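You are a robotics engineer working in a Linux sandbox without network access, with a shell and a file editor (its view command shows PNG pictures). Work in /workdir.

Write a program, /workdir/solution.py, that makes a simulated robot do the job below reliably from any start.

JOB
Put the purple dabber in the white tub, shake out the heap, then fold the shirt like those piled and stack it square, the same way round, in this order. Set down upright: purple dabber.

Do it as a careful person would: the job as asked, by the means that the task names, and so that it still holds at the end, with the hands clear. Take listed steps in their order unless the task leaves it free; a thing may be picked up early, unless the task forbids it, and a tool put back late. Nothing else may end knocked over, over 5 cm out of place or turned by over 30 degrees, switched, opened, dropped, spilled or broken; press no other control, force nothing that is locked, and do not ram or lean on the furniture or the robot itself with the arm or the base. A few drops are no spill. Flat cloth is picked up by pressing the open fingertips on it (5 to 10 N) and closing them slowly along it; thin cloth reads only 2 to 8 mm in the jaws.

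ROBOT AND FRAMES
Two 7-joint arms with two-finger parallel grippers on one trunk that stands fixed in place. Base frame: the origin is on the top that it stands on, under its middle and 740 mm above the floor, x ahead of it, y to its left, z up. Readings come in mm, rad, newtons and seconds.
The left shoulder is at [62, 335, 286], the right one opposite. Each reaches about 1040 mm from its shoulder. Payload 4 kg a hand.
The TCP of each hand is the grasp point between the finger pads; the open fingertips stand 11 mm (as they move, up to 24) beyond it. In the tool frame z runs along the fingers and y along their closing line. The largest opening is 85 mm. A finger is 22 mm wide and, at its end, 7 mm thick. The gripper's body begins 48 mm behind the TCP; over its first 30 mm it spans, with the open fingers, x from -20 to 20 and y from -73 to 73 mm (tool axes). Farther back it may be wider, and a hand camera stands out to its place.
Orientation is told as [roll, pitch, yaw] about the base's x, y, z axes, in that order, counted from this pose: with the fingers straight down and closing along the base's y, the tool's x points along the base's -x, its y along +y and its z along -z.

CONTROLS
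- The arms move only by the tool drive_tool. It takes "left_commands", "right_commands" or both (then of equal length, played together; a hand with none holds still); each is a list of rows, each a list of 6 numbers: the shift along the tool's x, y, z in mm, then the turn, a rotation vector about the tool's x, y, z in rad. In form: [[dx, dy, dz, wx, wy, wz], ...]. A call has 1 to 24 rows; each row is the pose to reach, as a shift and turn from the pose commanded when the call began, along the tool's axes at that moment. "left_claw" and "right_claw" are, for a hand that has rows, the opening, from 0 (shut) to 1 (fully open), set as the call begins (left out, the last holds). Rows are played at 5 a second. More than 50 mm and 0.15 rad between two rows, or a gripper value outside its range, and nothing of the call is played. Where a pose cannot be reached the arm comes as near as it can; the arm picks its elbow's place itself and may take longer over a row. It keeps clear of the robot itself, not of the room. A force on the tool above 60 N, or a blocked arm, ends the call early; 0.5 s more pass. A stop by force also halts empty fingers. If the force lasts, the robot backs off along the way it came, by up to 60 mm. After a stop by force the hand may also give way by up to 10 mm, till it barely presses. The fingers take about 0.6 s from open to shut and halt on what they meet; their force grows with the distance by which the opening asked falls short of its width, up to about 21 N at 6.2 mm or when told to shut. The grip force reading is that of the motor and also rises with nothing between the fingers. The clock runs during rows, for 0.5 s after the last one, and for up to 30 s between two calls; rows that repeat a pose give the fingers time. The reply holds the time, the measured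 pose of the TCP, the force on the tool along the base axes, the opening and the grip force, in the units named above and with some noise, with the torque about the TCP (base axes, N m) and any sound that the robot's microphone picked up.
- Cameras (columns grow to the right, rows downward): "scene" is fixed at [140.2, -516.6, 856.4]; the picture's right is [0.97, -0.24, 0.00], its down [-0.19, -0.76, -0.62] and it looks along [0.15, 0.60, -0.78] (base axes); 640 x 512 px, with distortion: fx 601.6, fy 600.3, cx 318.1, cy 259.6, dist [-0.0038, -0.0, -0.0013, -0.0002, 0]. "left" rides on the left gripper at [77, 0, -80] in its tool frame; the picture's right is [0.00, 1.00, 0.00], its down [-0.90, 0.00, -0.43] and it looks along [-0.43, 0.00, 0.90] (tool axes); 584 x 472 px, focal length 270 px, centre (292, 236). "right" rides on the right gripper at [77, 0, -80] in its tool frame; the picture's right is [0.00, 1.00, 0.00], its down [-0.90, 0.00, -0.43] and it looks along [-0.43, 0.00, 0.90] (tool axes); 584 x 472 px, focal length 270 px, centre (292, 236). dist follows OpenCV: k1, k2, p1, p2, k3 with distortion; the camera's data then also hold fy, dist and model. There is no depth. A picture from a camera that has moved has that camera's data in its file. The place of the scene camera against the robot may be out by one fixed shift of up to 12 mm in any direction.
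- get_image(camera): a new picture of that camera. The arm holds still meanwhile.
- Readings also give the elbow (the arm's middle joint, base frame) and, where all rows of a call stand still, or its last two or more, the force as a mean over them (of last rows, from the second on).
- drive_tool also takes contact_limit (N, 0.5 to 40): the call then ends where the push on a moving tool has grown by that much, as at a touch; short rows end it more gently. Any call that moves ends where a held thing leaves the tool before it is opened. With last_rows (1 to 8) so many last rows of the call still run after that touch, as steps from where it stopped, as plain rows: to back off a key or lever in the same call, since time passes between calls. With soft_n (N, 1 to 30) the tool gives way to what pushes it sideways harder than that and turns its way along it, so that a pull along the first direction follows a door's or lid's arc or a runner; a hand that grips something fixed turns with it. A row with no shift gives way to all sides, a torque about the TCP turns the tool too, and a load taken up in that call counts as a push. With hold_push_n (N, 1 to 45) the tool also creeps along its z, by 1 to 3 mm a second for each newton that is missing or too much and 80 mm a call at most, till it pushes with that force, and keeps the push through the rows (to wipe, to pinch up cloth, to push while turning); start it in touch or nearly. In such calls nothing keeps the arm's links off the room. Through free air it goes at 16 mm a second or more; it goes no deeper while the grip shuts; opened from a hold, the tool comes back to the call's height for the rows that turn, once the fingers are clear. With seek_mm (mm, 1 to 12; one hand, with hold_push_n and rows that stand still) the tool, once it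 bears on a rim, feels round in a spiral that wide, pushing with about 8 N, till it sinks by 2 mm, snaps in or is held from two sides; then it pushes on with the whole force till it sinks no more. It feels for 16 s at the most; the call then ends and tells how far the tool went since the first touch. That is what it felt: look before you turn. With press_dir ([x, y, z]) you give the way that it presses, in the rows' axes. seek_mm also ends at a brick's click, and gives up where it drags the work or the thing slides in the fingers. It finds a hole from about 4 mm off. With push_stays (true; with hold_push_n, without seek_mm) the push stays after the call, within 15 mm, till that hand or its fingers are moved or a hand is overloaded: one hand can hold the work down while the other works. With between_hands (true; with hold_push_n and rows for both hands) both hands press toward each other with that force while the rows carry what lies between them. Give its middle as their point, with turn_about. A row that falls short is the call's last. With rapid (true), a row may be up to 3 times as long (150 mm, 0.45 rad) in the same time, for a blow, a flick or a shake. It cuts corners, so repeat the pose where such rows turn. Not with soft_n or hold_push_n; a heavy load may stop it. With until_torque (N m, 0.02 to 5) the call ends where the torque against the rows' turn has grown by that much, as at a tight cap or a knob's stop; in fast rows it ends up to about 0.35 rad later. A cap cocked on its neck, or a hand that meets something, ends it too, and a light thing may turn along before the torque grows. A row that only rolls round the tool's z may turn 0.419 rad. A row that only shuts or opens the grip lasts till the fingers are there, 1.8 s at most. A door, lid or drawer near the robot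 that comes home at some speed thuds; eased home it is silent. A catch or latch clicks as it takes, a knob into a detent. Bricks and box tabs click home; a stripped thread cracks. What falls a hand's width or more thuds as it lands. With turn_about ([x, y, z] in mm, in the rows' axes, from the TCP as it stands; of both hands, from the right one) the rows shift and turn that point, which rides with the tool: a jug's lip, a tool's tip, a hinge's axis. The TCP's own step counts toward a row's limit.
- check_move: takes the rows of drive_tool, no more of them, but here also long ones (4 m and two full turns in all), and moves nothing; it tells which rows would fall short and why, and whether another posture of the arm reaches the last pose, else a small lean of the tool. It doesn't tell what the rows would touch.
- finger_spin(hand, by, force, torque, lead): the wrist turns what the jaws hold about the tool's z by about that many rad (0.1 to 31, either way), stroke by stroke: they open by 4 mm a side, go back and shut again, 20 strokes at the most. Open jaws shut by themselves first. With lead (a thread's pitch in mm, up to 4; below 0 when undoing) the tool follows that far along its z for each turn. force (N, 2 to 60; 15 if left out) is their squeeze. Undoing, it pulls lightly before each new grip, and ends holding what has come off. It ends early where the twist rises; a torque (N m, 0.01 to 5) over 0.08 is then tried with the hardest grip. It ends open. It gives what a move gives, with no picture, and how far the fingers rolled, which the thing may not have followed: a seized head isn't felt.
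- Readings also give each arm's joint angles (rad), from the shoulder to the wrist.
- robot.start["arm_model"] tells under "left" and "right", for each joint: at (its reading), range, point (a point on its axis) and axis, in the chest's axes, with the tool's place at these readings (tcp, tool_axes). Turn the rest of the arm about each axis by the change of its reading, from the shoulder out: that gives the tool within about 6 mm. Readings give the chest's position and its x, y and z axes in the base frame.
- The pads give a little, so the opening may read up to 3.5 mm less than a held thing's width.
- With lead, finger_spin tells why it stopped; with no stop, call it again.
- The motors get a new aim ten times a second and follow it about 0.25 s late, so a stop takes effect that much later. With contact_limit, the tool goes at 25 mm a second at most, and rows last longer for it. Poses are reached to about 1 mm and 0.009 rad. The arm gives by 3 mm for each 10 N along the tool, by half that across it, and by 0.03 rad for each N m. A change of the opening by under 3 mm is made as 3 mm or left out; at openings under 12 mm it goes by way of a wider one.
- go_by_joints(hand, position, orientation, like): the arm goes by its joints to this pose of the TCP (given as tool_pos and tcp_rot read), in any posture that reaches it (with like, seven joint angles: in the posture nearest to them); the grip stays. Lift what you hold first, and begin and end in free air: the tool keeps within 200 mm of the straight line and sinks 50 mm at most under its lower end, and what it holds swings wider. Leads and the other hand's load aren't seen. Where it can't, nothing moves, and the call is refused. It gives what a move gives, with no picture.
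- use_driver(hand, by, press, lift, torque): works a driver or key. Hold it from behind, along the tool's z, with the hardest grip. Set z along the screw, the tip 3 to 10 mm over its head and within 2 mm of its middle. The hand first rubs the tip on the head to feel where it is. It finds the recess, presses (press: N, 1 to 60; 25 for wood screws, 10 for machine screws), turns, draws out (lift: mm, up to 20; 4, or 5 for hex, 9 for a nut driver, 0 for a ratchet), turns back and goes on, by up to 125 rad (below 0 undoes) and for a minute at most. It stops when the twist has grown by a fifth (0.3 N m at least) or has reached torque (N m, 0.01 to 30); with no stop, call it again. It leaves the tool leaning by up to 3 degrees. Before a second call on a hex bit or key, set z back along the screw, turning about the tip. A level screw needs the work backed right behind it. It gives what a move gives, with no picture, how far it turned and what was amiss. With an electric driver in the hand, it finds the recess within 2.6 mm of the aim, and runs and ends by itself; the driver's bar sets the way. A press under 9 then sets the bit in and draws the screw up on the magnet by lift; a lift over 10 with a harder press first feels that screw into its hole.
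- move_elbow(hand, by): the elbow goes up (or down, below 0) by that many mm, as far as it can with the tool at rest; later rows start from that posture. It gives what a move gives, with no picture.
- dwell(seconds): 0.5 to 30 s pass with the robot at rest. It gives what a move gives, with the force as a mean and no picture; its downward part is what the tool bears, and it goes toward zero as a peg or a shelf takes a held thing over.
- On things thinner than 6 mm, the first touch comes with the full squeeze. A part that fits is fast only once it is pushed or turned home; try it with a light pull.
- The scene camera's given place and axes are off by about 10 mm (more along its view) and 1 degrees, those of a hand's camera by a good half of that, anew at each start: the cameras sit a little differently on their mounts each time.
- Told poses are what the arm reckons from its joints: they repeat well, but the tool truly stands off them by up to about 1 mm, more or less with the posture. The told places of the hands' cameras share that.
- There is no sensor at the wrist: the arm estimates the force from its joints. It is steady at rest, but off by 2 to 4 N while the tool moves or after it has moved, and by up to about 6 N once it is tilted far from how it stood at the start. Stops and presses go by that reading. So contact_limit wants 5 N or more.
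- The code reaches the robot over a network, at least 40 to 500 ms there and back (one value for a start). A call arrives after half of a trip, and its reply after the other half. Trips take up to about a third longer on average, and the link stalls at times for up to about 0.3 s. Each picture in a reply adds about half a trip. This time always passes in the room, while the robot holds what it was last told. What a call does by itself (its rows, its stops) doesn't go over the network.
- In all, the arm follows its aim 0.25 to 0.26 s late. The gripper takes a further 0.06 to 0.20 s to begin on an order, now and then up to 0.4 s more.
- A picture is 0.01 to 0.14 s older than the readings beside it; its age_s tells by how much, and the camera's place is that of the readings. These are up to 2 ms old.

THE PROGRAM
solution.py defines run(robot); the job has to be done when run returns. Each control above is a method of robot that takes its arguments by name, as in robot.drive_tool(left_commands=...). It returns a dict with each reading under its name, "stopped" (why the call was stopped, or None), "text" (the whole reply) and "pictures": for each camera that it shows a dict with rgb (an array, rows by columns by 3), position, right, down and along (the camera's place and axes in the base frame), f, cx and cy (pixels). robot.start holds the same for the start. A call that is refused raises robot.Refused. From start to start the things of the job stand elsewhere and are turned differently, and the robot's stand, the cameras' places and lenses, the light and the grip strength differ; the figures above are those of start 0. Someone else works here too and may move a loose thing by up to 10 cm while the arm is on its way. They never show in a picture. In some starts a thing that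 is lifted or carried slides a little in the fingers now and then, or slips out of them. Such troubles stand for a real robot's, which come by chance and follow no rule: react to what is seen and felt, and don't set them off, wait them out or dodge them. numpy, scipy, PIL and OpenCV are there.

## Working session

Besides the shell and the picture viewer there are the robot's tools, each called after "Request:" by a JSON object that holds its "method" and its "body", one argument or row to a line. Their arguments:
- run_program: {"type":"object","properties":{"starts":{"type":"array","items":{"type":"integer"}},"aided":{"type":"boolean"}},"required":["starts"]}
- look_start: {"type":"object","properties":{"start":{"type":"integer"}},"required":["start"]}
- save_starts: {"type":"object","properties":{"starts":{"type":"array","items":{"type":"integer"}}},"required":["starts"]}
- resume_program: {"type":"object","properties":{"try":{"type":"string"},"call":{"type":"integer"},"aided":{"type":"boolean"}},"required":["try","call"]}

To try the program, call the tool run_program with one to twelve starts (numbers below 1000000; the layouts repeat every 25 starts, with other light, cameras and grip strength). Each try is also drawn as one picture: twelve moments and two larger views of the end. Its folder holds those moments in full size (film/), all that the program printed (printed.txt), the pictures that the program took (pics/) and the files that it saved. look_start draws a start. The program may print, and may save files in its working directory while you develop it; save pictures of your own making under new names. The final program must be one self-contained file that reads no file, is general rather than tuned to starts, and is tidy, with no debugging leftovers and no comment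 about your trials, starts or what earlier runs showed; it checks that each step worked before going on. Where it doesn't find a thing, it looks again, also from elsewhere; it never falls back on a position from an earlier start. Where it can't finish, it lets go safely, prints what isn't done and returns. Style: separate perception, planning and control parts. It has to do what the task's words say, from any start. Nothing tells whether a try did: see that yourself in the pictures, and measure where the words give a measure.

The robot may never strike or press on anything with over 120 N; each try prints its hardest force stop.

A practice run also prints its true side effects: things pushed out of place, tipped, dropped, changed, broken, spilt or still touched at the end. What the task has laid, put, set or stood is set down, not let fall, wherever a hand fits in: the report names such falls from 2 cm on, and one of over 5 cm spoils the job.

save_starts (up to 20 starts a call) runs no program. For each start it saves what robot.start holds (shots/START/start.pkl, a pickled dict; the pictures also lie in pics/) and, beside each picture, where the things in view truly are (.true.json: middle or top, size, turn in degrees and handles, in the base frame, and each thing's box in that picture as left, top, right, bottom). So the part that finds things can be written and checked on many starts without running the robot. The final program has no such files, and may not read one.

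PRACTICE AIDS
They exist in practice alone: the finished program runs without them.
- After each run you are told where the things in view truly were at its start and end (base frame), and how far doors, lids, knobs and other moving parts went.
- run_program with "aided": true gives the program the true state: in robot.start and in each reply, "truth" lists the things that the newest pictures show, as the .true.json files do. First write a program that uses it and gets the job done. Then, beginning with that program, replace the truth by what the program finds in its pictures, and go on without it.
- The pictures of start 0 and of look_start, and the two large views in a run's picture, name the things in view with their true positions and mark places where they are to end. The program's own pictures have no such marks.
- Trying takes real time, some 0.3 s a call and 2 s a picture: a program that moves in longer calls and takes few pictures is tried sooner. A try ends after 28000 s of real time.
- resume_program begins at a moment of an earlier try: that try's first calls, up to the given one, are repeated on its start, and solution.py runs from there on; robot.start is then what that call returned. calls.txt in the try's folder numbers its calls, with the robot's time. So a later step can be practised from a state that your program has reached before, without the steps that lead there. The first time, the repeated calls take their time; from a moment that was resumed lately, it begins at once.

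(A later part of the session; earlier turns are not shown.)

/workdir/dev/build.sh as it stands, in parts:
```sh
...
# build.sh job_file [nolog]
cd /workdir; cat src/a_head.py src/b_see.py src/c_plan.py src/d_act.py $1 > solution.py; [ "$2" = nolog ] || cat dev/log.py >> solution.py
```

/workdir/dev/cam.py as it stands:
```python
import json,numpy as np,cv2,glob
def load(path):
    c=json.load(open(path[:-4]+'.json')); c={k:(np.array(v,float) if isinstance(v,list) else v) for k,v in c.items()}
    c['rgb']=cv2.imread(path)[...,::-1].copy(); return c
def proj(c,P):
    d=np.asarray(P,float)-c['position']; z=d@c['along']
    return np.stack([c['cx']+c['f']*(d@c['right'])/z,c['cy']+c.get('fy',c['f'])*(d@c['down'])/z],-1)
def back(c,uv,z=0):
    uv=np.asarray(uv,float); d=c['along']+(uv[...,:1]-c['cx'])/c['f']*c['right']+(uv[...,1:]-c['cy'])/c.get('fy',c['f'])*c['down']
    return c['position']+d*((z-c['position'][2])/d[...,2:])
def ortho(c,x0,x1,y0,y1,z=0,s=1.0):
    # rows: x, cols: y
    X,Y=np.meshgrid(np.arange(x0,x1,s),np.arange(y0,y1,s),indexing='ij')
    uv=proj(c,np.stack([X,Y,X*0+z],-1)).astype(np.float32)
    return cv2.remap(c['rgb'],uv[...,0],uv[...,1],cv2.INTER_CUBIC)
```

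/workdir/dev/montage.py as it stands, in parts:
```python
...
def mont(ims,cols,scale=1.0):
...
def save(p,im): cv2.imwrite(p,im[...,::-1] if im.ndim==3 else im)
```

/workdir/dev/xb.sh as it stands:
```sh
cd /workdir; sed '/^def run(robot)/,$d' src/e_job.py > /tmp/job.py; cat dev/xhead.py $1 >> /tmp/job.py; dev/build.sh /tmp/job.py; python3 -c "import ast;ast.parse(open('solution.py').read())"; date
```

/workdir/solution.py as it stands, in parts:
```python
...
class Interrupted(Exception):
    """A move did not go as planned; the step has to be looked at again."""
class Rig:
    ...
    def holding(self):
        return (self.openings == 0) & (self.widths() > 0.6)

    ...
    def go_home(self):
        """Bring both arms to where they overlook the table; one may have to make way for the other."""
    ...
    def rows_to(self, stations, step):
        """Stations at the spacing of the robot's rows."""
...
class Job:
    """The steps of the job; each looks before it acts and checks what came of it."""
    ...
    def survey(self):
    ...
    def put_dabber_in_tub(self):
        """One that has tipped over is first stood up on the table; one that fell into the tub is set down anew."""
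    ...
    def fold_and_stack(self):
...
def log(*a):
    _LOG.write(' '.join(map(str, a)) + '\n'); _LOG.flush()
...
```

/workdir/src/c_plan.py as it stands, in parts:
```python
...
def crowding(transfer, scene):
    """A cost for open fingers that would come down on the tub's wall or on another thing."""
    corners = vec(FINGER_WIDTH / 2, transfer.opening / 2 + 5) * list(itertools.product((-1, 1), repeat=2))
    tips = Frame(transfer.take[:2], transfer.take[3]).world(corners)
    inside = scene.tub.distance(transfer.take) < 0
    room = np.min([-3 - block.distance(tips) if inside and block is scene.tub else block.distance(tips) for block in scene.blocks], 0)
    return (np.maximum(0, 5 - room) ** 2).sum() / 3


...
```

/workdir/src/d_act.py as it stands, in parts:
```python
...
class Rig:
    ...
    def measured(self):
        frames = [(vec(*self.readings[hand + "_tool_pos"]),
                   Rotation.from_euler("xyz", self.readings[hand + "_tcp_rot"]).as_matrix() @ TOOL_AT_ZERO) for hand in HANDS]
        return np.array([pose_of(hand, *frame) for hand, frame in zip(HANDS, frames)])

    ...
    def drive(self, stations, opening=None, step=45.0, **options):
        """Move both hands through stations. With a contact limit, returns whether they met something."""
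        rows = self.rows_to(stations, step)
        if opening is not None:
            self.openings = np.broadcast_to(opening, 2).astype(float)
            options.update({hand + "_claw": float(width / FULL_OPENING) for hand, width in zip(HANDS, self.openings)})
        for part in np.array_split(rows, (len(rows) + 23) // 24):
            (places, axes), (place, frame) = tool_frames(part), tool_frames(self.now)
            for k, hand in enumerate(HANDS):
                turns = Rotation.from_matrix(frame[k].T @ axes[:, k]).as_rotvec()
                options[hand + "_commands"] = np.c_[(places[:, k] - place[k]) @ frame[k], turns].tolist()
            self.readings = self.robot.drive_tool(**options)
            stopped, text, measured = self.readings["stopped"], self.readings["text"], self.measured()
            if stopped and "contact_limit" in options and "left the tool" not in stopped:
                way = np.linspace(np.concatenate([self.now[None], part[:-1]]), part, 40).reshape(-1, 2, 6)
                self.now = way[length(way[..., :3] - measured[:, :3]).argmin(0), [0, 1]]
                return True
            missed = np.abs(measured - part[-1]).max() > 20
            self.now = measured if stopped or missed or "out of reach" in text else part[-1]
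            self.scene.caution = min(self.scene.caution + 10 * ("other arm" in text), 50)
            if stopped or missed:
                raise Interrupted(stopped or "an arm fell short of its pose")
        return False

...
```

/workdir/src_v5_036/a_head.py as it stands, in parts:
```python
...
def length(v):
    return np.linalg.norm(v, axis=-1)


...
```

View /workdir/viz/s.png

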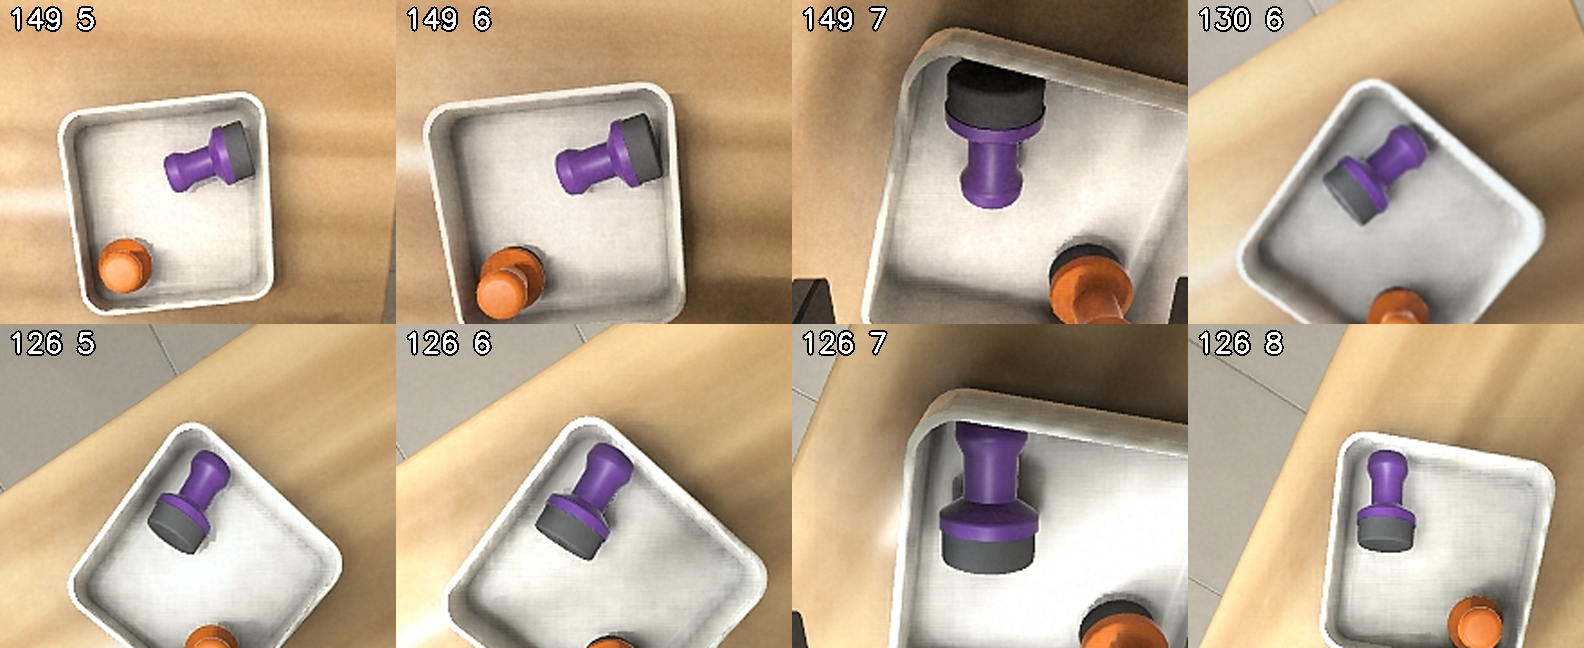

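```bash
cd /workdir; python3 - <<'E'
def sub(path, a, b):
    s=open(path).read(); assert s.count(a)==1,(path,a,s.count(a))
    open(path,'w').write(s.replace(a,b))
sub('src/d_act.py','''                self.now = way[length(way[..., :3] - measured[:, :3]).argmin(0), [0, 1]]
''','''                self.now = np.c_[measured[:, :3], way[length(way[..., :3] - measured[:, :3]).argmin(0), [0, 1], 3:]]
''')
sub('src/c_plan.py','(np.maximum(0, 5 - room) ** 2).sum() / 3','(np.maximum(0, 9 - room) ** 2).sum() / 6')
E
cat dev/xhead.py; cat dev/sl.py; cd dev; for r in 030 031 032 036; do python3 sl.py $r 2>&1 | tail -12; done; sed -n '/^#12 /,/^#24 /p' ../runs/036_start163/log.txt | cut -c1-200
```

```text
def setup(robot):
    job = Job(robot); rig, scene = job.rig, job.scene
    scene.table = Block(Frame(vec(0, 220), 0), (1120, 1344), 0)
    scene.tub = Block(Frame(vec(446, -308), 24), (115, 115), 40)
    scene.pile = Block(Frame(vec(319, 389), -1.3), (227, 189), 46)
    log('find_pile', 'Block(frame=Frame(origin=([319., 389.]), heading=-1.3')
    return job, rig, scene, scene.pile


def square_up(outline, frame):
    for _ in range(2):
        offsets = np.arange(-120, 121, 10.0)
        slope, start = stats.theilslopes(outline.ends(frame, offsets)[0], offsets)[:2]
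        frame = Frame(frame.world((start, 0)), frame.heading - np.degrees(np.arctan(slope)))
        frame.origin = frame.world((0, np.median(np.mean(outline.sides(frame, np.arange(20, 220, 10.0)), 0))))
    return frame
import glob,re,sys
for d in sorted(glob.glob(f'/workdir/runs/{sys.argv[1]}_start*')):
    L=[l.rstrip() for l in open(d+'/log.txt')]
    for i,l in enumerate(L):
        if l.startswith('trouble') and ('held thing' in l or 'slipped' in l or 'force' in l or 'pinch' in l or 'fell' in l):
            print(d[-12:], l[:110]); j=max(k for k in range(i) if 'set_jaws<pinch' in L[k])
            for m in L[j:i]:
                if m.startswith('#') and 'raise_elb' not in m and 'travel' not in m and 'get_image' not in m:
                    m=re.sub(r'\(\d+s cpu \d+\) | e\d+','',m); m=re.sub(r'stretch_and_shake','sas',m); print('     ',re.sub(r'<shake_out|<hang_by_\w+|<fold_and_stack','',m)[:175])
031_start110 trouble an arm fell short of its pose
      #30 set_jaws<pinch t=82.5 L(234 -393 25) w4.0 F(-2 3 6) R(221 -583 24) w5.6 F(-0 1 7)
      #31 follow<carry<sas t=85.6 L(215 -289 400) w4.0 F(1 -0 -1) R(194 -571 402) w5.6 F(0 -1 -1)
      #32 follow<carry<sas t=87.9 L(114 -111 499) w3.5 F(1 -1 1) R(185 -467 500) w5.6 F(-0 -2 2)  ['left hand out of reach, approached as far as the arm can: row 7 (row 7: the arm w
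031_start110 trouble an arm fell short of its pose
      #60 set_jaws<pinch t=172.2 L(228 -104 26) w4.0 F(0 -2 10) R(306 -389 27) w4.8 F(2 2 12)
      #61 follow<carry<sas t=174.7 L(205 -99 320) w4.0 F(1 2 0) R(283 -398 318) w4.5 F(0 1 -1)
      #62 follow<carry<sas t=177.7 L(93 -84 504) w4.0 F(5 -13 0) R(185 -442 504) w4.5 F(-2 14 0)
      #63 sas t=179.3 L(93 -82 505) w4.0 F(6 -12 -2) R(184 -442 503) w4.0 F(-3 12 0) stopped in row 1 (right hand): the force on the tool changed by as much as was asked; the comman
      #64 sas t=181.8 L(91 -86 504) w4.0 F(4 -10 -1) R(184 -439 504) w4.0 F(-3 12 -2)
      #65 follow<carry t=184.3 L(178 -65 276) w4.0 F(4 -9 1) R(273 -418 273) w4.0 F(-2 10 1)
      #66 follow<carry t=186.6 L(356 -41 79) w4.0 F(2 -0 1) R(443 -354 79) w3.2 F(2 2 0)
      #140 sas t=324.1 L(277 235 503) w5.2 F(1 -3 4) R(98 -80 504) w0.0 F(1 -1 -0) stopped in row 3 (right hand): the held thing left the tool; the commanded pose is now the measure
032_start119 trouble the cloth slipped out of a hand
      #141 set_jaws<pinch t=395.0 L(503 134 26) w4.1 F(-0 4 12) R(229 -2 26) w3.6 F(1 -0 10)
      #142 follow<carry<sas t=398.4 L(458 129 399) w4.1 F(-0 1 -3) R(185 -6 402) w3.6 F(0 -1 -0)
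      #143 follow<carry<sas t=401.5 L(229 203 502) w3.6 F(-1 1 -2) R(149 -94 504) w3.6 F(-1 -0 0)
      #144 sas t=404.2 L(238 238 502) w3.6 F(0 0 -0) R(141 -130 504) w0.0 F(0 -2 0) stopped in row 2 (left hand): the force on the tool changed by as much as was asked; the commande
      #145 sas t=406.3 L(236 234 502) w3.6 F(0 0 -1) R(143 -126 504) w0.0 F(-0 -1 -1)
      #146 follow<carry t=409.4 L(324 208 273) w3.6 F(0 -0 -1) R(230 -144 274) w0.0 F(0 -1 0)
      #147 follow<carry t=411.6 L(489 131 77) w3.6 F(1 1 -0) R(410 -159 78) w0.0 F(-1 -1 1)
032_start119 trouble stopped in row 5 (left hand): the held thing left the tool; the commanded pose is now the measured one
      #220 set_jaws<pinch t=599.5 L(350 229 26) w7.9 F(1 -1 12) R(209 -1 26) w3.6 F(2 -1 7)
      #221 follow<carry<sas t=601.2 L(391 205 150) w0.0 F(1 1 -1) R(253 -29 151) w3.6 F(1 -0 -1) stopped in row 5 (left hand): the held thing left the tool; the commanded pose is no
#12 set_jaws<move_dabber<put_dabber_in_tub t=31.1 (41s cpu 4) L(449 278 94) w48.3 F(-1 1 1) e40 R(399 -102 224) w85.0 F(-1 -1 -1) e36  
#13 move_dabber<put_dabber_in_tub<run t=33.5 (44s cpu 4) L(449 279 49) w48.3 F(-1 -0 2) e39 R(399 -101 224) w85.0 F(-1 -1 -2) e37  
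#14 set_jaws<move_dabber<put_dabber_in_tub t=35.3 (46s cpu 4) L(449 279 49) w21.7 F(-1 -0 2) e39 R(399 -101 224) w85.0 F(-1 -1 -1) e36  
#15 move_dabber<put_dabber_in_tub<run t=39.9 (54s cpu 4) L(451 -99 118) w21.7 F(-1 1 -0) e56 R(400 -479 225) w85.0 F(3 -1 -1) e5  
#16 picture<move_dabber<put_dabber_in_tub<run get_image {'camera': 'left'}
  shows_tub 0.0s -> np.True_
#17 set_down<move_dabber<put_dabber_in_tub t=44.2 (60s cpu 4) L(451 -100 62) w21.7 F(-0 -1 1) e57 R(400 -479 224) w85.0 F(3 -1 -1) e5 stopped in row 16 (left hand): the force on the tool changed by as
#18 set_down<move_dabber<put_dabber_in_tub t=45.7 (63s cpu 4) L(451 -100 62) w21.7 F(0 0 2) e56 R(400 -479 224) w85.0 F(3 -1 -2) e5 stopped in row 3 (left hand): the force on the tool changed by as mu
#19 set_jaws<let_go<set_down t=47.5 (66s cpu 4) L(450 -100 61) w44.1 F(-0 0 -0) e56 R(399 -480 224) w85.0 F(2 -0 -1) e5  
#20 rise<let_go<set_down t=49.0 (68s cpu 4) L(450 -100 172) w44.1 F(-0 1 0) e52 R(399 -480 224) w85.0 F(2 -1 -1) e5  
#21 follow<travel<look t=52.3 (71s cpu 4) L(425 97 197) w85.0 F(-0 -3 -2) e50 R(390 -285 226) w85.0 F(0 -1 -0) e13  
#22 follow<travel<look t=54.6 (74s cpu 4) L(399 292 224) w85.0 F(-2 -2 -2) e25 R(381 -88 228) w85.0 F(2 -1 0) e34  
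#23 picture<look<locate<see_tub get_image {'camera': 'right'}
  camera_shift 0.7s -> ([4., 1., 8.])
  find_tub 0.2s -> Block(frame=Frame(origin=([444., -88.]), heading=72), size=(115.0, 115.0), top=40.0, cut=np.False_)
  find_dabber 0.1s -> Dabber(place=([ 451., -101.]), lying=None, cut=False)
#24 follow<travel<look t=59.2 (81s cpu 5) L(294 56 242) w85.0 F(-1 2 -0) e41 R(392 -359 226) w85.0 F(2 -2 -0) e9  
```

```bash
cd /workdir/dev; grep -a "plan_into_tub" ../runs/036_start163/log.txt | cut -c1-200; grep -a "get_image" ../runs/036_start163/log.txt | head -8 | cut -c1-100; python3 - <<'E'
import glob
from cam import *; from montage import *
ims=[]
for r,ix in (('163',(4,5,6)),('165',(4,5,6))):
    fs=sorted(f for f in glob.glob(f'/workdir/runs/036_start{r}/pics/*.png') if not f.split('/')[-1].startswith('000'))
    ims+=[lab(load(fs[i])['rgb'].copy(), r+' '+fs[i][-14:]) for i in ix]
save('/workdir/viz/s.png',mont(ims,3))
E
```

```text
  plan_into_tub 0.6s -> ('left', Transfer(take=([450., 278., 25., -30., 0., -0.]), put=([ 451., -100., 29., -61., 0., -0.]), opening=48.0, cost=0.0))
#3 picture<survey<run<run get_image {'camera': 'left'}
#4 picture<survey<run<run get_image {'camera': 'right'}
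#7 picture<look<locate<see_tub get_image {'camera': 'right'}
#9 picture<look<locate<put_dabber_in_tub get_image {'camera': 'left'}
#11 picture<move_dabber<put_dabber_in_tub<run get_image {'camera': 'left'}
#16 picture<move_dabber<put_dabber_in_tub<run get_image {'camera': 'left'}
#23 picture<look<locate<see_tub get_image {'camera': 'right'}
#27 picture<look<locate<see_shirt get_image {'camera': 'left'}
```

View /workdir/viz/s.png

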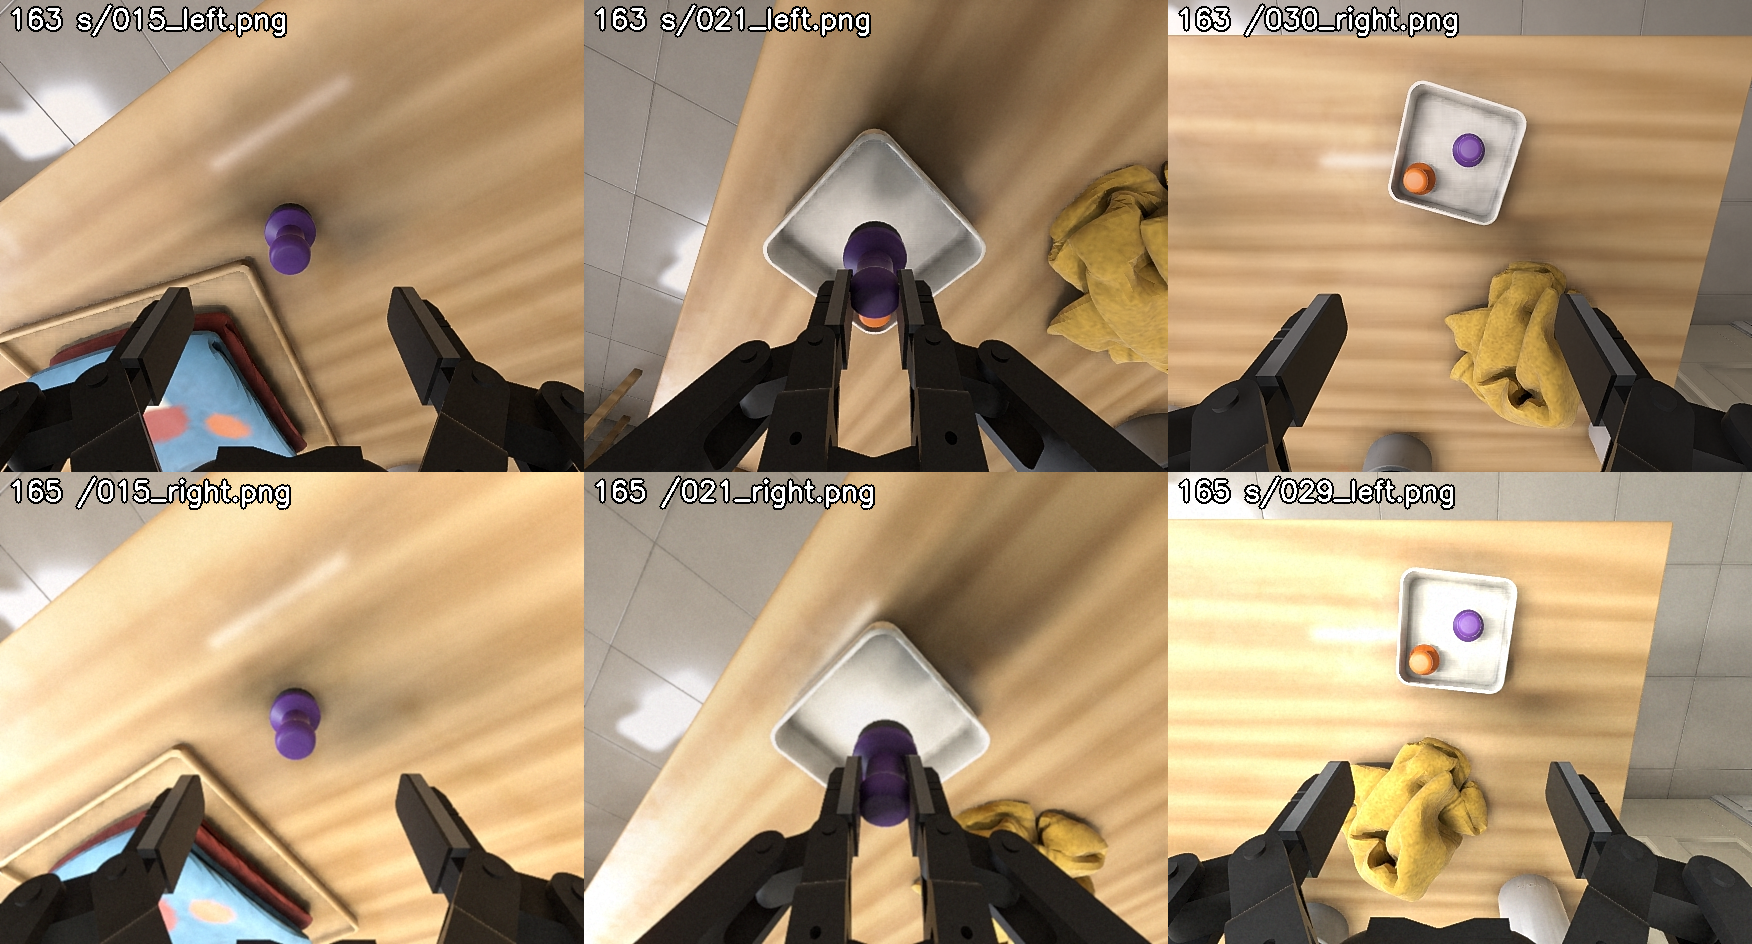

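```bash
cd /workdir; cat > dev/x7.py <<'E'


KINDS = {(415, -404): 2, (445, -89): 10, (329, -282): 5, (448, -219): 0, (479, -259): 3, (389, -314): 4, (347, -353): 6, (441, -332): 7,
         (459, -176): 8, (332, -339): 9, (432, -250): 1, (396, -623): 11}
WHEN = {0: ('hang_by_corners', 0, 0), 1: ('hang_by_corners', 1, 130), 2: ('hang_by_hem', 1, 60), 3: ('hang_by_hem', 0, 0), 4: ('hang_by_hem', -1, 235),
        5: ('fold_in_half', 1, 200), 6: ('fold_in_half', -1, 125), 7: ('stack', 1, 220), 8: ('stack', -1, 200), 9: ('hang_by_hem', 0, 0)}


def run(robot):
    global plan_hem_hang
    job = Job(robot); rig, scene = job.rig, job.scene
    job.survey(); job.put_dabber_in_tub()
    kind = KINDS[min(KINDS, key=lambda p: length(scene.tub.place - p))]; log('trouble KIND', kind)
    plain, armed, planner = rig.drive, [True], plan_hem_hang

    def turned(now, pinches, turn_over, scene):
        first, armed[0] = armed[0], False
        return planner(now, pinches, turn_over or first, scene)

    def drive(stations, opening=None, step=45.0, **options):
        phase, way, z = WHEN[kind]
        if not (armed[0] and rig.holding().all() and phase in [f.name for f in traceback.extract_stack()]):
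            return plain(stations, opening, step, **options)
        if way == 0:
            plain(stations, opening, step, **options)
            if not options.get('rapid'): return False
        else:
            rows = rig.rows_to(stations, step); zs = np.r_[rig.now[0, 2], rows[:, 0, 2]]
            hit = np.flatnonzero((way * (zs[1:] - z) >= 0) & (way * (zs[:-1] - z) < 0))
            if not len(hit): return plain(stations, opening, step, **options)
            plain(rows[:hit[0] + 1], opening, step, **options)
        armed[0] = False
        wide = np.zeros(2); wide[kind % 2] = 30
        log('trouble FORCED', kind); plain([rig.now] * 3, wide + 30 * (kind == 9)); plain([rig.now] * 3, 0)
        raise Interrupted('forced: left the tool')

    if kind >= 10: plan_hem_hang = turned
    else: rig.drive = drive
    try: job.fold_and_stack()
    except Unfinished as e: log('trouble final', e)
    rig.go_home()
E
bash dev/xb.sh dev/x7.py; grep -n "^import\|traceback" solution.py | head
```

```text
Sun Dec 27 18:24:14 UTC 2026
6:import itertools
10:import cv2
11:import numpy as np
1609:        if not (armed[0] and rig.holding().all() and phase in [f.name for f in traceback.extract_stack()]):
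1632:import time, json, builtins, traceback
1649:            who = '<'.join(f.name for f in traceback.extract_stack()[-2:-6:-1] if f.name not in ('drive', 'call'))
1666:    except Exception: log(traceback.format_exc()); builtins.print(traceback.format_exc().splitlines()[-1])
```

Request:
{"method": "run_program", "body": {
  "starts": [137,138,139,140,141,142,143,144,120,123,149,135],
  "aided": true
}}

```text
start 137: the program ran to its end; ended at 288 s after 115 calls; force stops 0; side effects: none; picture: runs/038_start137/film.png
truly, at the start (base frame, mm): purple dabber middle [414.0, 108.0, 25.0], turned 115.0 degrees; dabber tub top [415.0, -404.0, 4.0], turned 92.0 degrees; yellow painting shirt middle [257.0, -283.0, 32.0], its own corners (two of the hem, then the upper outer ends) [[257.0, -234.0, 1.0], [277.0, -296.0, 1.0], [302.0, -359.0, 1.0], [199.0, -239.0, 1.0]], the middle of its top edge [277.0, -319.0, 34.0], 19% lying open; white tub middle [415.0, -404.0, 20.0], turned 92.0 degrees; orange dabber middle [383.0, -374.0, 29.0], turned 92.0 degrees
truly, at the end (base frame, mm): purple dabber middle [427.0, -411.0, 29.0], turned 88.0 degrees; dabber tub top [415.0, -404.0, 4.0], turned 92.0 degrees; yellow painting shirt middle [312.0, 321.0, 57.0], its own corners (two of the hem, then the upper outer ends) [[230.0, 311.0, 47.0], [215.0, 335.0, 47.0], [321.0, 298.0, 62.0], [289.0, 298.0, 52.0]], the middle of its top edge [198.0, 304.0, 47.0], 29% lying open; folded blue painting shirt middle [308.0, 315.0, 35.0], turned 103.0 degrees; orange dabber middle [383.0, -374.0, 29.0], turned 92.0 degrees; folded red painting shirt middle [301.0, 307.0, 14.0], turned 102.0 degrees; white tub middle [415.0, -404.0, 20.0], turned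 92.0 degrees; shirt tray middle [305.0, 313.0, 7.0], turned 102.0 degrees

start 138: the program ran to its end; ended at 1893 s after 861 calls; force stops 0; side effects: none; picture: runs/038_start138/film.png
truly, at the start (base frame, mm): purple dabber middle [451.0, 278.0, 25.0], turned 86.0 degrees; dabber tub top [445.0, -89.0, 4.0], turned 74.0 degrees; yellow painting shirt middle [220.0, -171.0, 32.0], its own corners (two of the hem, then the upper outer ends) [[231.0, -124.0, 1.0], [237.0, -189.0, 1.0], [248.0, -255.0, 1.0], [173.0, -116.0, 1.0]], the middle of its top edge [233.0, -211.0, 34.0], 19% lying open; white tub middle [445.0, -89.0, 20.0], turned 74.0 degrees; orange dabber middle [424.0, -50.0, 29.0], turned 74.0 degrees; folded blue painting shirt middle [334.0, 460.0, 35.0], turned 79.0 degrees
truly, at the end (base frame, mm): purple dabber middle [456.0, -117.0, 29.0], turned 82.0 degrees; dabber tub top [446.0, -97.0, 4.0], turned 76.0 degrees; yellow painting shirt middle [347.0, 459.0, 56.0], its own corners (two of the hem, then the upper outer ends) [[221.0, 461.0, 47.0], [277.0, 503.0, 47.0], [360.0, 462.0, 51.0], [347.0, 490.0, 60.0]], the middle of its top edge [238.0, 459.0, 56.0], 31% lying open; folded blue painting shirt middle [332.0, 462.0, 35.0], turned 77.0 degrees; folded red painting shirt middle [326.0, 466.0, 14.0], turned 76.0 degrees

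start 139: the program ran to its end; ended at 1662 s after 814 calls; force stops 0; side effects: none; picture: runs/038_start139/film.png
truly, at the start (base frame, mm): purple dabber middle [346.0, 246.0, 25.0], turned 56.0 degrees; dabber tub top [329.0, -282.0, 4.0], turned 59.0 degrees; yellow painting shirt middle [106.0, -153.0, 32.0], its own corners (two of the hem, then the upper outer ends) [[105.0, -104.0, 1.0], [127.0, -166.0, 1.0], [153.0, -228.0, 1.0], [47.0, -110.0, 1.0]], the middle of its top edge [127.0, -189.0, 34.0], 19% lying open; white tub middle [329.0, -282.0, 20.0], turned 59.0 degrees; orange dabber middle [319.0, -240.0, 29.0], turned 59.0 degrees; folded blue painting shirt middle [282.0, 446.0, 35.0], turned 84.0 degrees
truly, at the end (base frame, mm): purple dabber middle [331.0, -301.0, 29.0], turned 23.0 degrees; dabber tub top [330.0, -282.0, 4.0], turned 59.0 degrees; yellow painting shirt middle [243.0, 12.0, 16.0], its own corners (two of the hem, then the upper outer ends) [[346.0, -153.0, 2.0], [412.0, 130.0, 8.0], [186.0, 193.0, 11.0], [197.0, -160.0, 7.0]], the middle of its top edge [217.0, 53.0, 6.0], 52% lying open; orange dabber middle [319.0, -240.0, 29.0], turned 59.0 degrees; white tub middle [330.0, -282.0, 20.0], turned 59.0 degrees; folded blue painting shirt middle [278.0, 450.0, 35.0], turned 86.0 degrees; folded red painting shirt middle [276.0, 451.0, 14.0], turned 83.0 degrees

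start 140: the program ran to its end; ended at 458 s after 178 calls; force stops 0; side effects: none; picture: runs/038_start140/film.png
truly, at the start (base frame, mm): purple dabber middle [427.0, 211.0, 25.0], turned 61.0 degrees; dabber tub top [448.0, -219.0, 4.0], turned 84.0 degrees; yellow painting shirt middle [222.0, -159.0, 32.0], its own corners (two of the hem, then the upper outer ends) [[250.0, -119.0, 1.0], [231.0, -182.0, 1.0], [217.0, -247.0, 1.0], [198.0, -90.0, 1.0]], the middle of its top edge [219.0, -201.0, 34.0], 19% lying open; white tub middle [448.0, -219.0, 20.0], turned 84.0 degrees; orange dabber middle [420.0, -185.0, 29.0], turned 84.0 degrees
truly, at the end (base frame, mm): purple dabber middle [460.0, -231.0, 29.0], turned 42.0 degrees; dabber tub top [448.0, -219.0, 4.0], turned 84.0 degrees; yellow painting shirt middle [312.0, 406.0, 58.0], its own corners (two of the hem, then the upper outer ends) [[246.0, 350.0, 51.0], [275.0, 401.0, 47.0], [283.0, 434.0, 47.0], [276.0, 433.0, 67.0]], the middle of its top edge [184.0, 399.0, 46.0], 30% lying open; folded blue painting shirt middle [305.0, 406.0, 35.0], turned 94.0 degrees; orange dabber middle [420.0, -185.0, 29.0], turned 84.0 degrees; white tub middle [448.0, -219.0, 20.0], turned 84.0 degrees; folded red painting shirt middle [296.0, 402.0, 14.0], turned 93.0 degrees; shirt tray middle [302.0, 405.0, 7.0], turned 94.0 degrees

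start 141: the program ran to its end; ended at 370 s after 157 calls; force stops 0; side effects: none; picture: runs/038_start141/film.png
truly, at the start (base frame, mm): purple dabber middle [442.0, 209.0, 25.0], turned 50.0 degrees; dabber tub top [479.0, -259.0, 4.0], turned 93.0 degrees; yellow painting shirt middle [218.0, -165.0, 32.0], its own corners (two of the hem, then the upper outer ends) [[215.0, -116.0, 1.0], [239.0, -177.0, 1.0], [267.0, -238.0, 1.0], [157.0, -125.0, 1.0]], the middle of its top edge [241.0, -200.0, 34.0], 19% lying open; orange dabber middle [447.0, -230.0, 29.0], turned 93.0 degrees; white tub middle [479.0, -259.0, 20.0], turned 93.0 degrees; folded blue painting shirt middle [382.0, 431.0, 35.0], turned 87.0 degrees; folded red painting shirt middle [375.0, 433.0, 14.0], turned 86.0 degrees; shirt tray middle [379.0, 429.0, 7.0], turned 87.0 degrees
truly, at the end (base frame, mm): purple dabber middle [487.0, -269.0, 29.0], turned 25.0 degrees; dabber tub top [479.0, -259.0, 4.0], turned 93.0 degrees; yellow painting shirt middle [396.0, 431.0, 59.0], its own corners (two of the hem, then the upper outer ends) [[302.0, 380.0, 53.0], [323.0, 443.0, 47.0], [378.0, 432.0, 47.0], [373.0, 467.0, 64.0]], the middle of its top edge [282.0, 436.0, 50.0], 27% lying open; orange dabber middle [447.0, -230.0, 29.0], turned 93.0 degrees; folded blue painting shirt middle [382.0, 431.0, 35.0], turned 87.0 degrees; white tub middle [479.0, -259.0, 20.0], turned 93.0 degrees; folded red painting shirt middle [375.0, 433.0, 14.0], turned 86.0 degrees; shirt tray middle [379.0, 429.0, 7.0], turned 87.0 degrees

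start 142: the program ran to its end; ended at 1126 s after 510 calls; force stops 0; side effects: none; picture: runs/038_start142/film.png
truly, at the start (base frame, mm): purple dabber middle [454.0, 223.0, 25.0], turned 81.0 degrees; dabber tub top [389.0, -314.0, 4.0], turned 71.0 degrees; yellow painting shirt middle [174.0, -166.0, 32.0], its own corners (two of the hem, then the upper outer ends) [[181.0, -118.0, 1.0], [192.0, -183.0, 1.0], [208.0, -248.0, 1.0], [122.0, -115.0, 1.0]], the middle of its top edge [189.0, -205.0, 34.0], 19% lying open; white tub middle [389.0, -314.0, 20.0], turned 71.0 degrees; orange dabber middle [370.0, -274.0, 29.0], turned 71.0 degrees
truly, at the end (base frame, mm): purple dabber middle [398.0, -329.0, 29.0], turned 48.0 degrees; dabber tub top [389.0, -314.0, 4.0], turned 71.0 degrees; yellow painting shirt middle [304.0, 417.0, 58.0], its own corners (two of the hem, then the upper outer ends) [[236.0, 354.0, 51.0], [227.0, 420.0, 49.0], [284.0, 380.0, 47.0], [278.0, 407.0, 68.0]], the middle of its top edge [190.0, 391.0, 45.0], 29% lying open; orange dabber middle [370.0, -274.0, 29.0], turned 71.0 degrees; white tub middle [389.0, -314.0, 20.0], turned 71.0 degrees; folded blue painting shirt middle [302.0, 419.0, 35.0], turned 102.0 degrees; folded red painting shirt middle [295.0, 411.0, 14.0], turned 101.0 degrees; shirt tray middle [300.0, 417.0, 7.0], turned 101.0 degrees

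start 143: the program ran to its end; ended at 957 s after 433 calls; force stops 0; side effects: none; picture: runs/038_start143/film.png
truly, at the start (base frame, mm): purple dabber middle [463.0, 217.0, 25.0], turned 109.0 degrees; dabber tub top [347.0, -353.0, 4.0], turned 111.0 degrees; yellow painting shirt middle [177.0, -162.0, 32.0], its own corners (two of the hem, then the upper outer ends) [[196.0, -117.0, 1.0], [188.0, -182.0, 1.0], [189.0, -249.0, 1.0], [140.0, -99.0, 1.0]], the middle of its top edge [182.0, -203.0, 34.0], 19% lying open; orange dabber middle [307.0, -335.0, 29.0], turned 111.0 degrees; white tub middle [347.0, -353.0, 20.0], turned 111.0 degrees
truly, at the end (base frame, mm): purple dabber middle [361.0, -359.0, 29.0], turned 115.0 degrees; dabber tub top [347.0, -353.0, 4.0], turned 111.0 degrees; yellow painting shirt middle [348.0, 422.0, 60.0], its own corners (two of the hem, then the upper outer ends) [[266.0, 406.0, 51.0], [310.0, 427.0, 47.0], [336.0, 459.0, 47.0], [344.0, 442.0, 73.0]], the middle of its top edge [238.0, 477.0, 48.0], 31% lying open; orange dabber middle [307.0, -335.0, 29.0], turned 111.0 degrees; folded blue painting shirt middle [337.0, 430.0, 35.0], turned 62.0 degrees; white tub middle [347.0, -353.0, 20.0], turned 111.0 degrees; folded red painting shirt middle [333.0, 428.0, 14.0], turned 61.0 degrees; shirt tray middle [333.0, 431.0, 7.0], turned 62.0 degrees

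start 144: the program ran to its end; ended at 1449 s after 654 calls; force stops 0; side effects: none; picture: runs/038_start144/film.png
truly, at the start (base frame, mm): purple dabber middle [426.0, 208.0, 25.0], turned 71.0 degrees; dabber tub top [441.0, -332.0, 4.0], turned 56.0 degrees; yellow painting shirt middle [187.0, -201.0, 32.0], its own corners (two of the hem, then the upper outer ends) [[191.0, -152.0, 1.0], [206.0, -216.0, 1.0], [227.0, -279.0, 1.0], [132.0, -153.0, 1.0]], the middle of its top edge [205.0, -238.0, 34.0], 19% lying open; orange dabber middle [433.0, -289.0, 29.0], turned 56.0 degrees; white tub middle [441.0, -332.0, 20.0], turned 56.0 degrees
truly, at the end (base frame, mm): purple dabber middle [443.0, -344.0, 29.0], turned 50.0 degrees; dabber tub top [441.0, -332.0, 4.0], turned 56.0 degrees; yellow painting shirt middle [372.0, 52.0, 12.0], its own corners (two of the hem, then the upper outer ends) [[413.0, -77.0, 6.0], [418.0, 0.0, 10.0], [327.0, 73.0, 1.0], [213.0, 71.0, 23.0]], the middle of its top edge [279.0, 97.0, 2.0], 50% lying open; orange dabber middle [433.0, -289.0, 29.0], turned 56.0 degrees; folded blue painting shirt middle [322.0, 417.0, 35.0], turned 91.0 degrees; white tub middle [441.0, -332.0, 20.0], turned 56.0 degrees; folded red painting shirt middle [315.0, 416.0, 14.0], turned 90.0 degrees; shirt tray middle [319.0, 416.0, 7.0], turned 90.0 degrees

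start 120: the program ran to its end; ended at 1174 s after 515 calls; force stops 0; side effects: none; picture: runs/038_start120/film.png
truly, at the start (base frame, mm): purple dabber middle [415.0, 199.0, 25.0], turned 81.0 degrees; dabber tub top [459.0, -176.0, 4.0], turned 103.0 degrees; yellow painting shirt middle [220.0, -208.0, 32.0], its own corners (two of the hem, then the upper outer ends) [[254.0, -173.0, 1.0], [225.0, -232.0, 1.0], [200.0, -294.0, 1.0], [208.0, -136.0, 1.0]], the middle of its top edge [209.0, -249.0, 34.0], 19% lying open; white tub middle [459.0, -176.0, 20.0], turned 103.0 degrees; orange dabber middle [421.0, -153.0, 29.0], turned 103.0 degrees
truly, at the end (base frame, mm): purple dabber middle [470.0, -182.0, 29.0], turned 64.0 degrees; dabber tub top [459.0, -176.0, 4.0], turned 103.0 degrees; yellow painting shirt middle [319.0, 74.0, 6.0], its own corners (two of the hem, then the upper outer ends) [[440.0, 266.0, 2.0], [543.0, 1.0, 1.0], [288.0, -111.0, 1.0], [167.0, 202.0, 10.0]], the middle of its top edge [138.0, 23.0, 6.0], 88% lying open; folded blue painting shirt middle [307.0, 424.0, 35.0], turned 81.0 degrees; orange dabber middle [421.0, -153.0, 29.0], turned 103.0 degrees; white tub middle [459.0, -176.0, 20.0], turned 103.0 degrees; folded red painting shirt middle [301.0, 431.0, 14.0], turned 80.0 degrees; shirt tray middle [304.0, 423.0, 7.0], turned 81.0 degrees

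start 123: the program ran to its end; ended at 412 s after 175 calls; force stops 0; side effects: none; picture: runs/038_start123/film.png
truly, at the start (base frame, mm): purple dabber middle [432.0, 244.0, 25.0], turned 87.0 degrees; dabber tub top [332.0, -339.0, 4.0], turned 75.0 degrees; yellow painting shirt middle [204.0, -205.0, 32.0], its own corners (two of the hem, then the upper outer ends) [[214.0, -157.0, 1.0], [221.0, -223.0, 1.0], [233.0, -288.0, 1.0], [156.0, -150.0, 1.0]], the middle of its top edge [217.0, -245.0, 34.0], 19% lying open; white tub middle [332.0, -339.0, 20.0], turned 75.0 degrees; orange dabber middle [310.0, -301.0, 29.0], turned 75.0 degrees
truly, at the end (base frame, mm): purple dabber middle [342.0, -355.0, 29.0], turned 57.0 degrees; dabber tub top [332.0, -339.0, 4.0], turned 75.0 degrees; yellow painting shirt middle [385.0, 439.0, 58.0], its own corners (two of the hem, then the upper outer ends) [[310.0, 413.0, 48.0], [317.0, 419.0, 47.0], [380.0, 452.0, 47.0], [342.0, 470.0, 67.0]], the middle of its top edge [271.0, 397.0, 47.0], 31% lying open; orange dabber middle [310.0, -301.0, 29.0], turned 75.0 degrees; folded blue painting shirt middle [377.0, 433.0, 35.0], turned 103.0 degrees; white tub middle [332.0, -339.0, 20.0], turned 75.0 degrees; folded red painting shirt middle [369.0, 425.0, 14.0], turned 102.0 degrees; shirt tray middle [374.0, 431.0, 7.0], turned 102.0 degrees

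start 149: the program ran to its end; ended at 471 s after 216 calls; force stops 0; side effects: none; picture: runs/038_start149/film.png
truly, at the start (base frame, mm): purple dabber middle [435.0, 268.0, 25.0], turned 118.0 degrees; dabber tub top [432.0, -250.0, 4.0], turned 96.0 degrees; yellow painting shirt middle [242.0, -34.0, 32.0], its own corners (two of the hem, then the upper outer ends) [[254.0, 13.0, 1.0], [259.0, -52.0, 1.0], [268.0, -118.0, 1.0], [196.0, 22.0, 1.0]], the middle of its top edge [254.0, -74.0, 34.0], 19% lying open; white tub middle [432.0, -250.0, 20.0], turned 96.0 degrees; orange dabber middle [397.0, -222.0, 29.0], turned 96.0 degrees; folded blue painting shirt middle [337.0, 463.0, 35.0], turned 102.0 degrees; folded red painting shirt middle [330.0, 455.0, 14.0], turned 101.0 degrees
truly, at the end (base frame, mm): purple dabber middle [445.0, -260.0, 29.0], turned 94.0 degrees; dabber tub top [432.0, -250.0, 4.0], turned 96.0 degrees; yellow painting shirt middle [336.0, 463.0, 58.0], its own corners (two of the hem, then the upper outer ends) [[266.0, 420.0, 49.0], [261.0, 465.0, 47.0], [326.0, 467.0, 52.0], [285.0, 484.0, 63.0]], the middle of its top edge [226.0, 440.0, 45.0], 29% lying open; orange dabber middle [397.0, -222.0, 29.0], turned 96.0 degrees; white tub middle [432.0, -250.0, 20.0], turned 96.0 degrees

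start 135: the program ran to its end; ended at 327 s after 132 calls; force stops 0; side effects: none; picture: runs/038_start135/film.png
truly, at the start (base frame, mm): purple dabber middle [419.0, -97.0, 25.0], turned 75.0 degrees; dabber tub top [396.0, -623.0, 4.0], turned 120.0 degrees; yellow painting shirt middle [248.0, -492.0, 32.0], its own corners (two of the hem, then the upper outer ends) [[280.0, -455.0, 1.0], [255.0, -516.0, 1.0], [235.0, -579.0, 1.0], [232.0, -421.0, 1.0]], the middle of its top edge [241.0, -533.0, 34.0], 19% lying open; orange dabber middle [353.0, -611.0, 29.0], turned 120.0 degrees; white tub middle [396.0, -623.0, 20.0], turned 120.0 degrees; folded blue painting shirt middle [334.0, 129.0, 35.0], turned 96.0 degrees; folded red painting shirt middle [325.0, 124.0, 14.0], turned 95.0 degrees; shirt tray middle [331.0, 127.0, 7.0], turned 95.0 degrees
truly, at the end (base frame, mm): purple dabber middle [411.0, -627.0, 29.0], turned 60.0 degrees; dabber tub top [396.0, -623.0, 4.0], turned 120.0 degrees; yellow painting shirt middle [342.0, 130.0, 57.0], its own corners (two of the hem, then the upper outer ends) [[256.0, 119.0, 47.0], [247.0, 165.0, 47.0], [323.0, 138.0, 62.0], [315.0, 90.0, 46.0]], the middle of its top edge [230.0, 111.0, 47.0], 29% lying open; folded blue painting shirt middle [334.0, 129.0, 35.0], turned 96.0 degrees; folded red painting shirt middle [325.0, 124.0, 14.0], turned 95.0 degrees
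```

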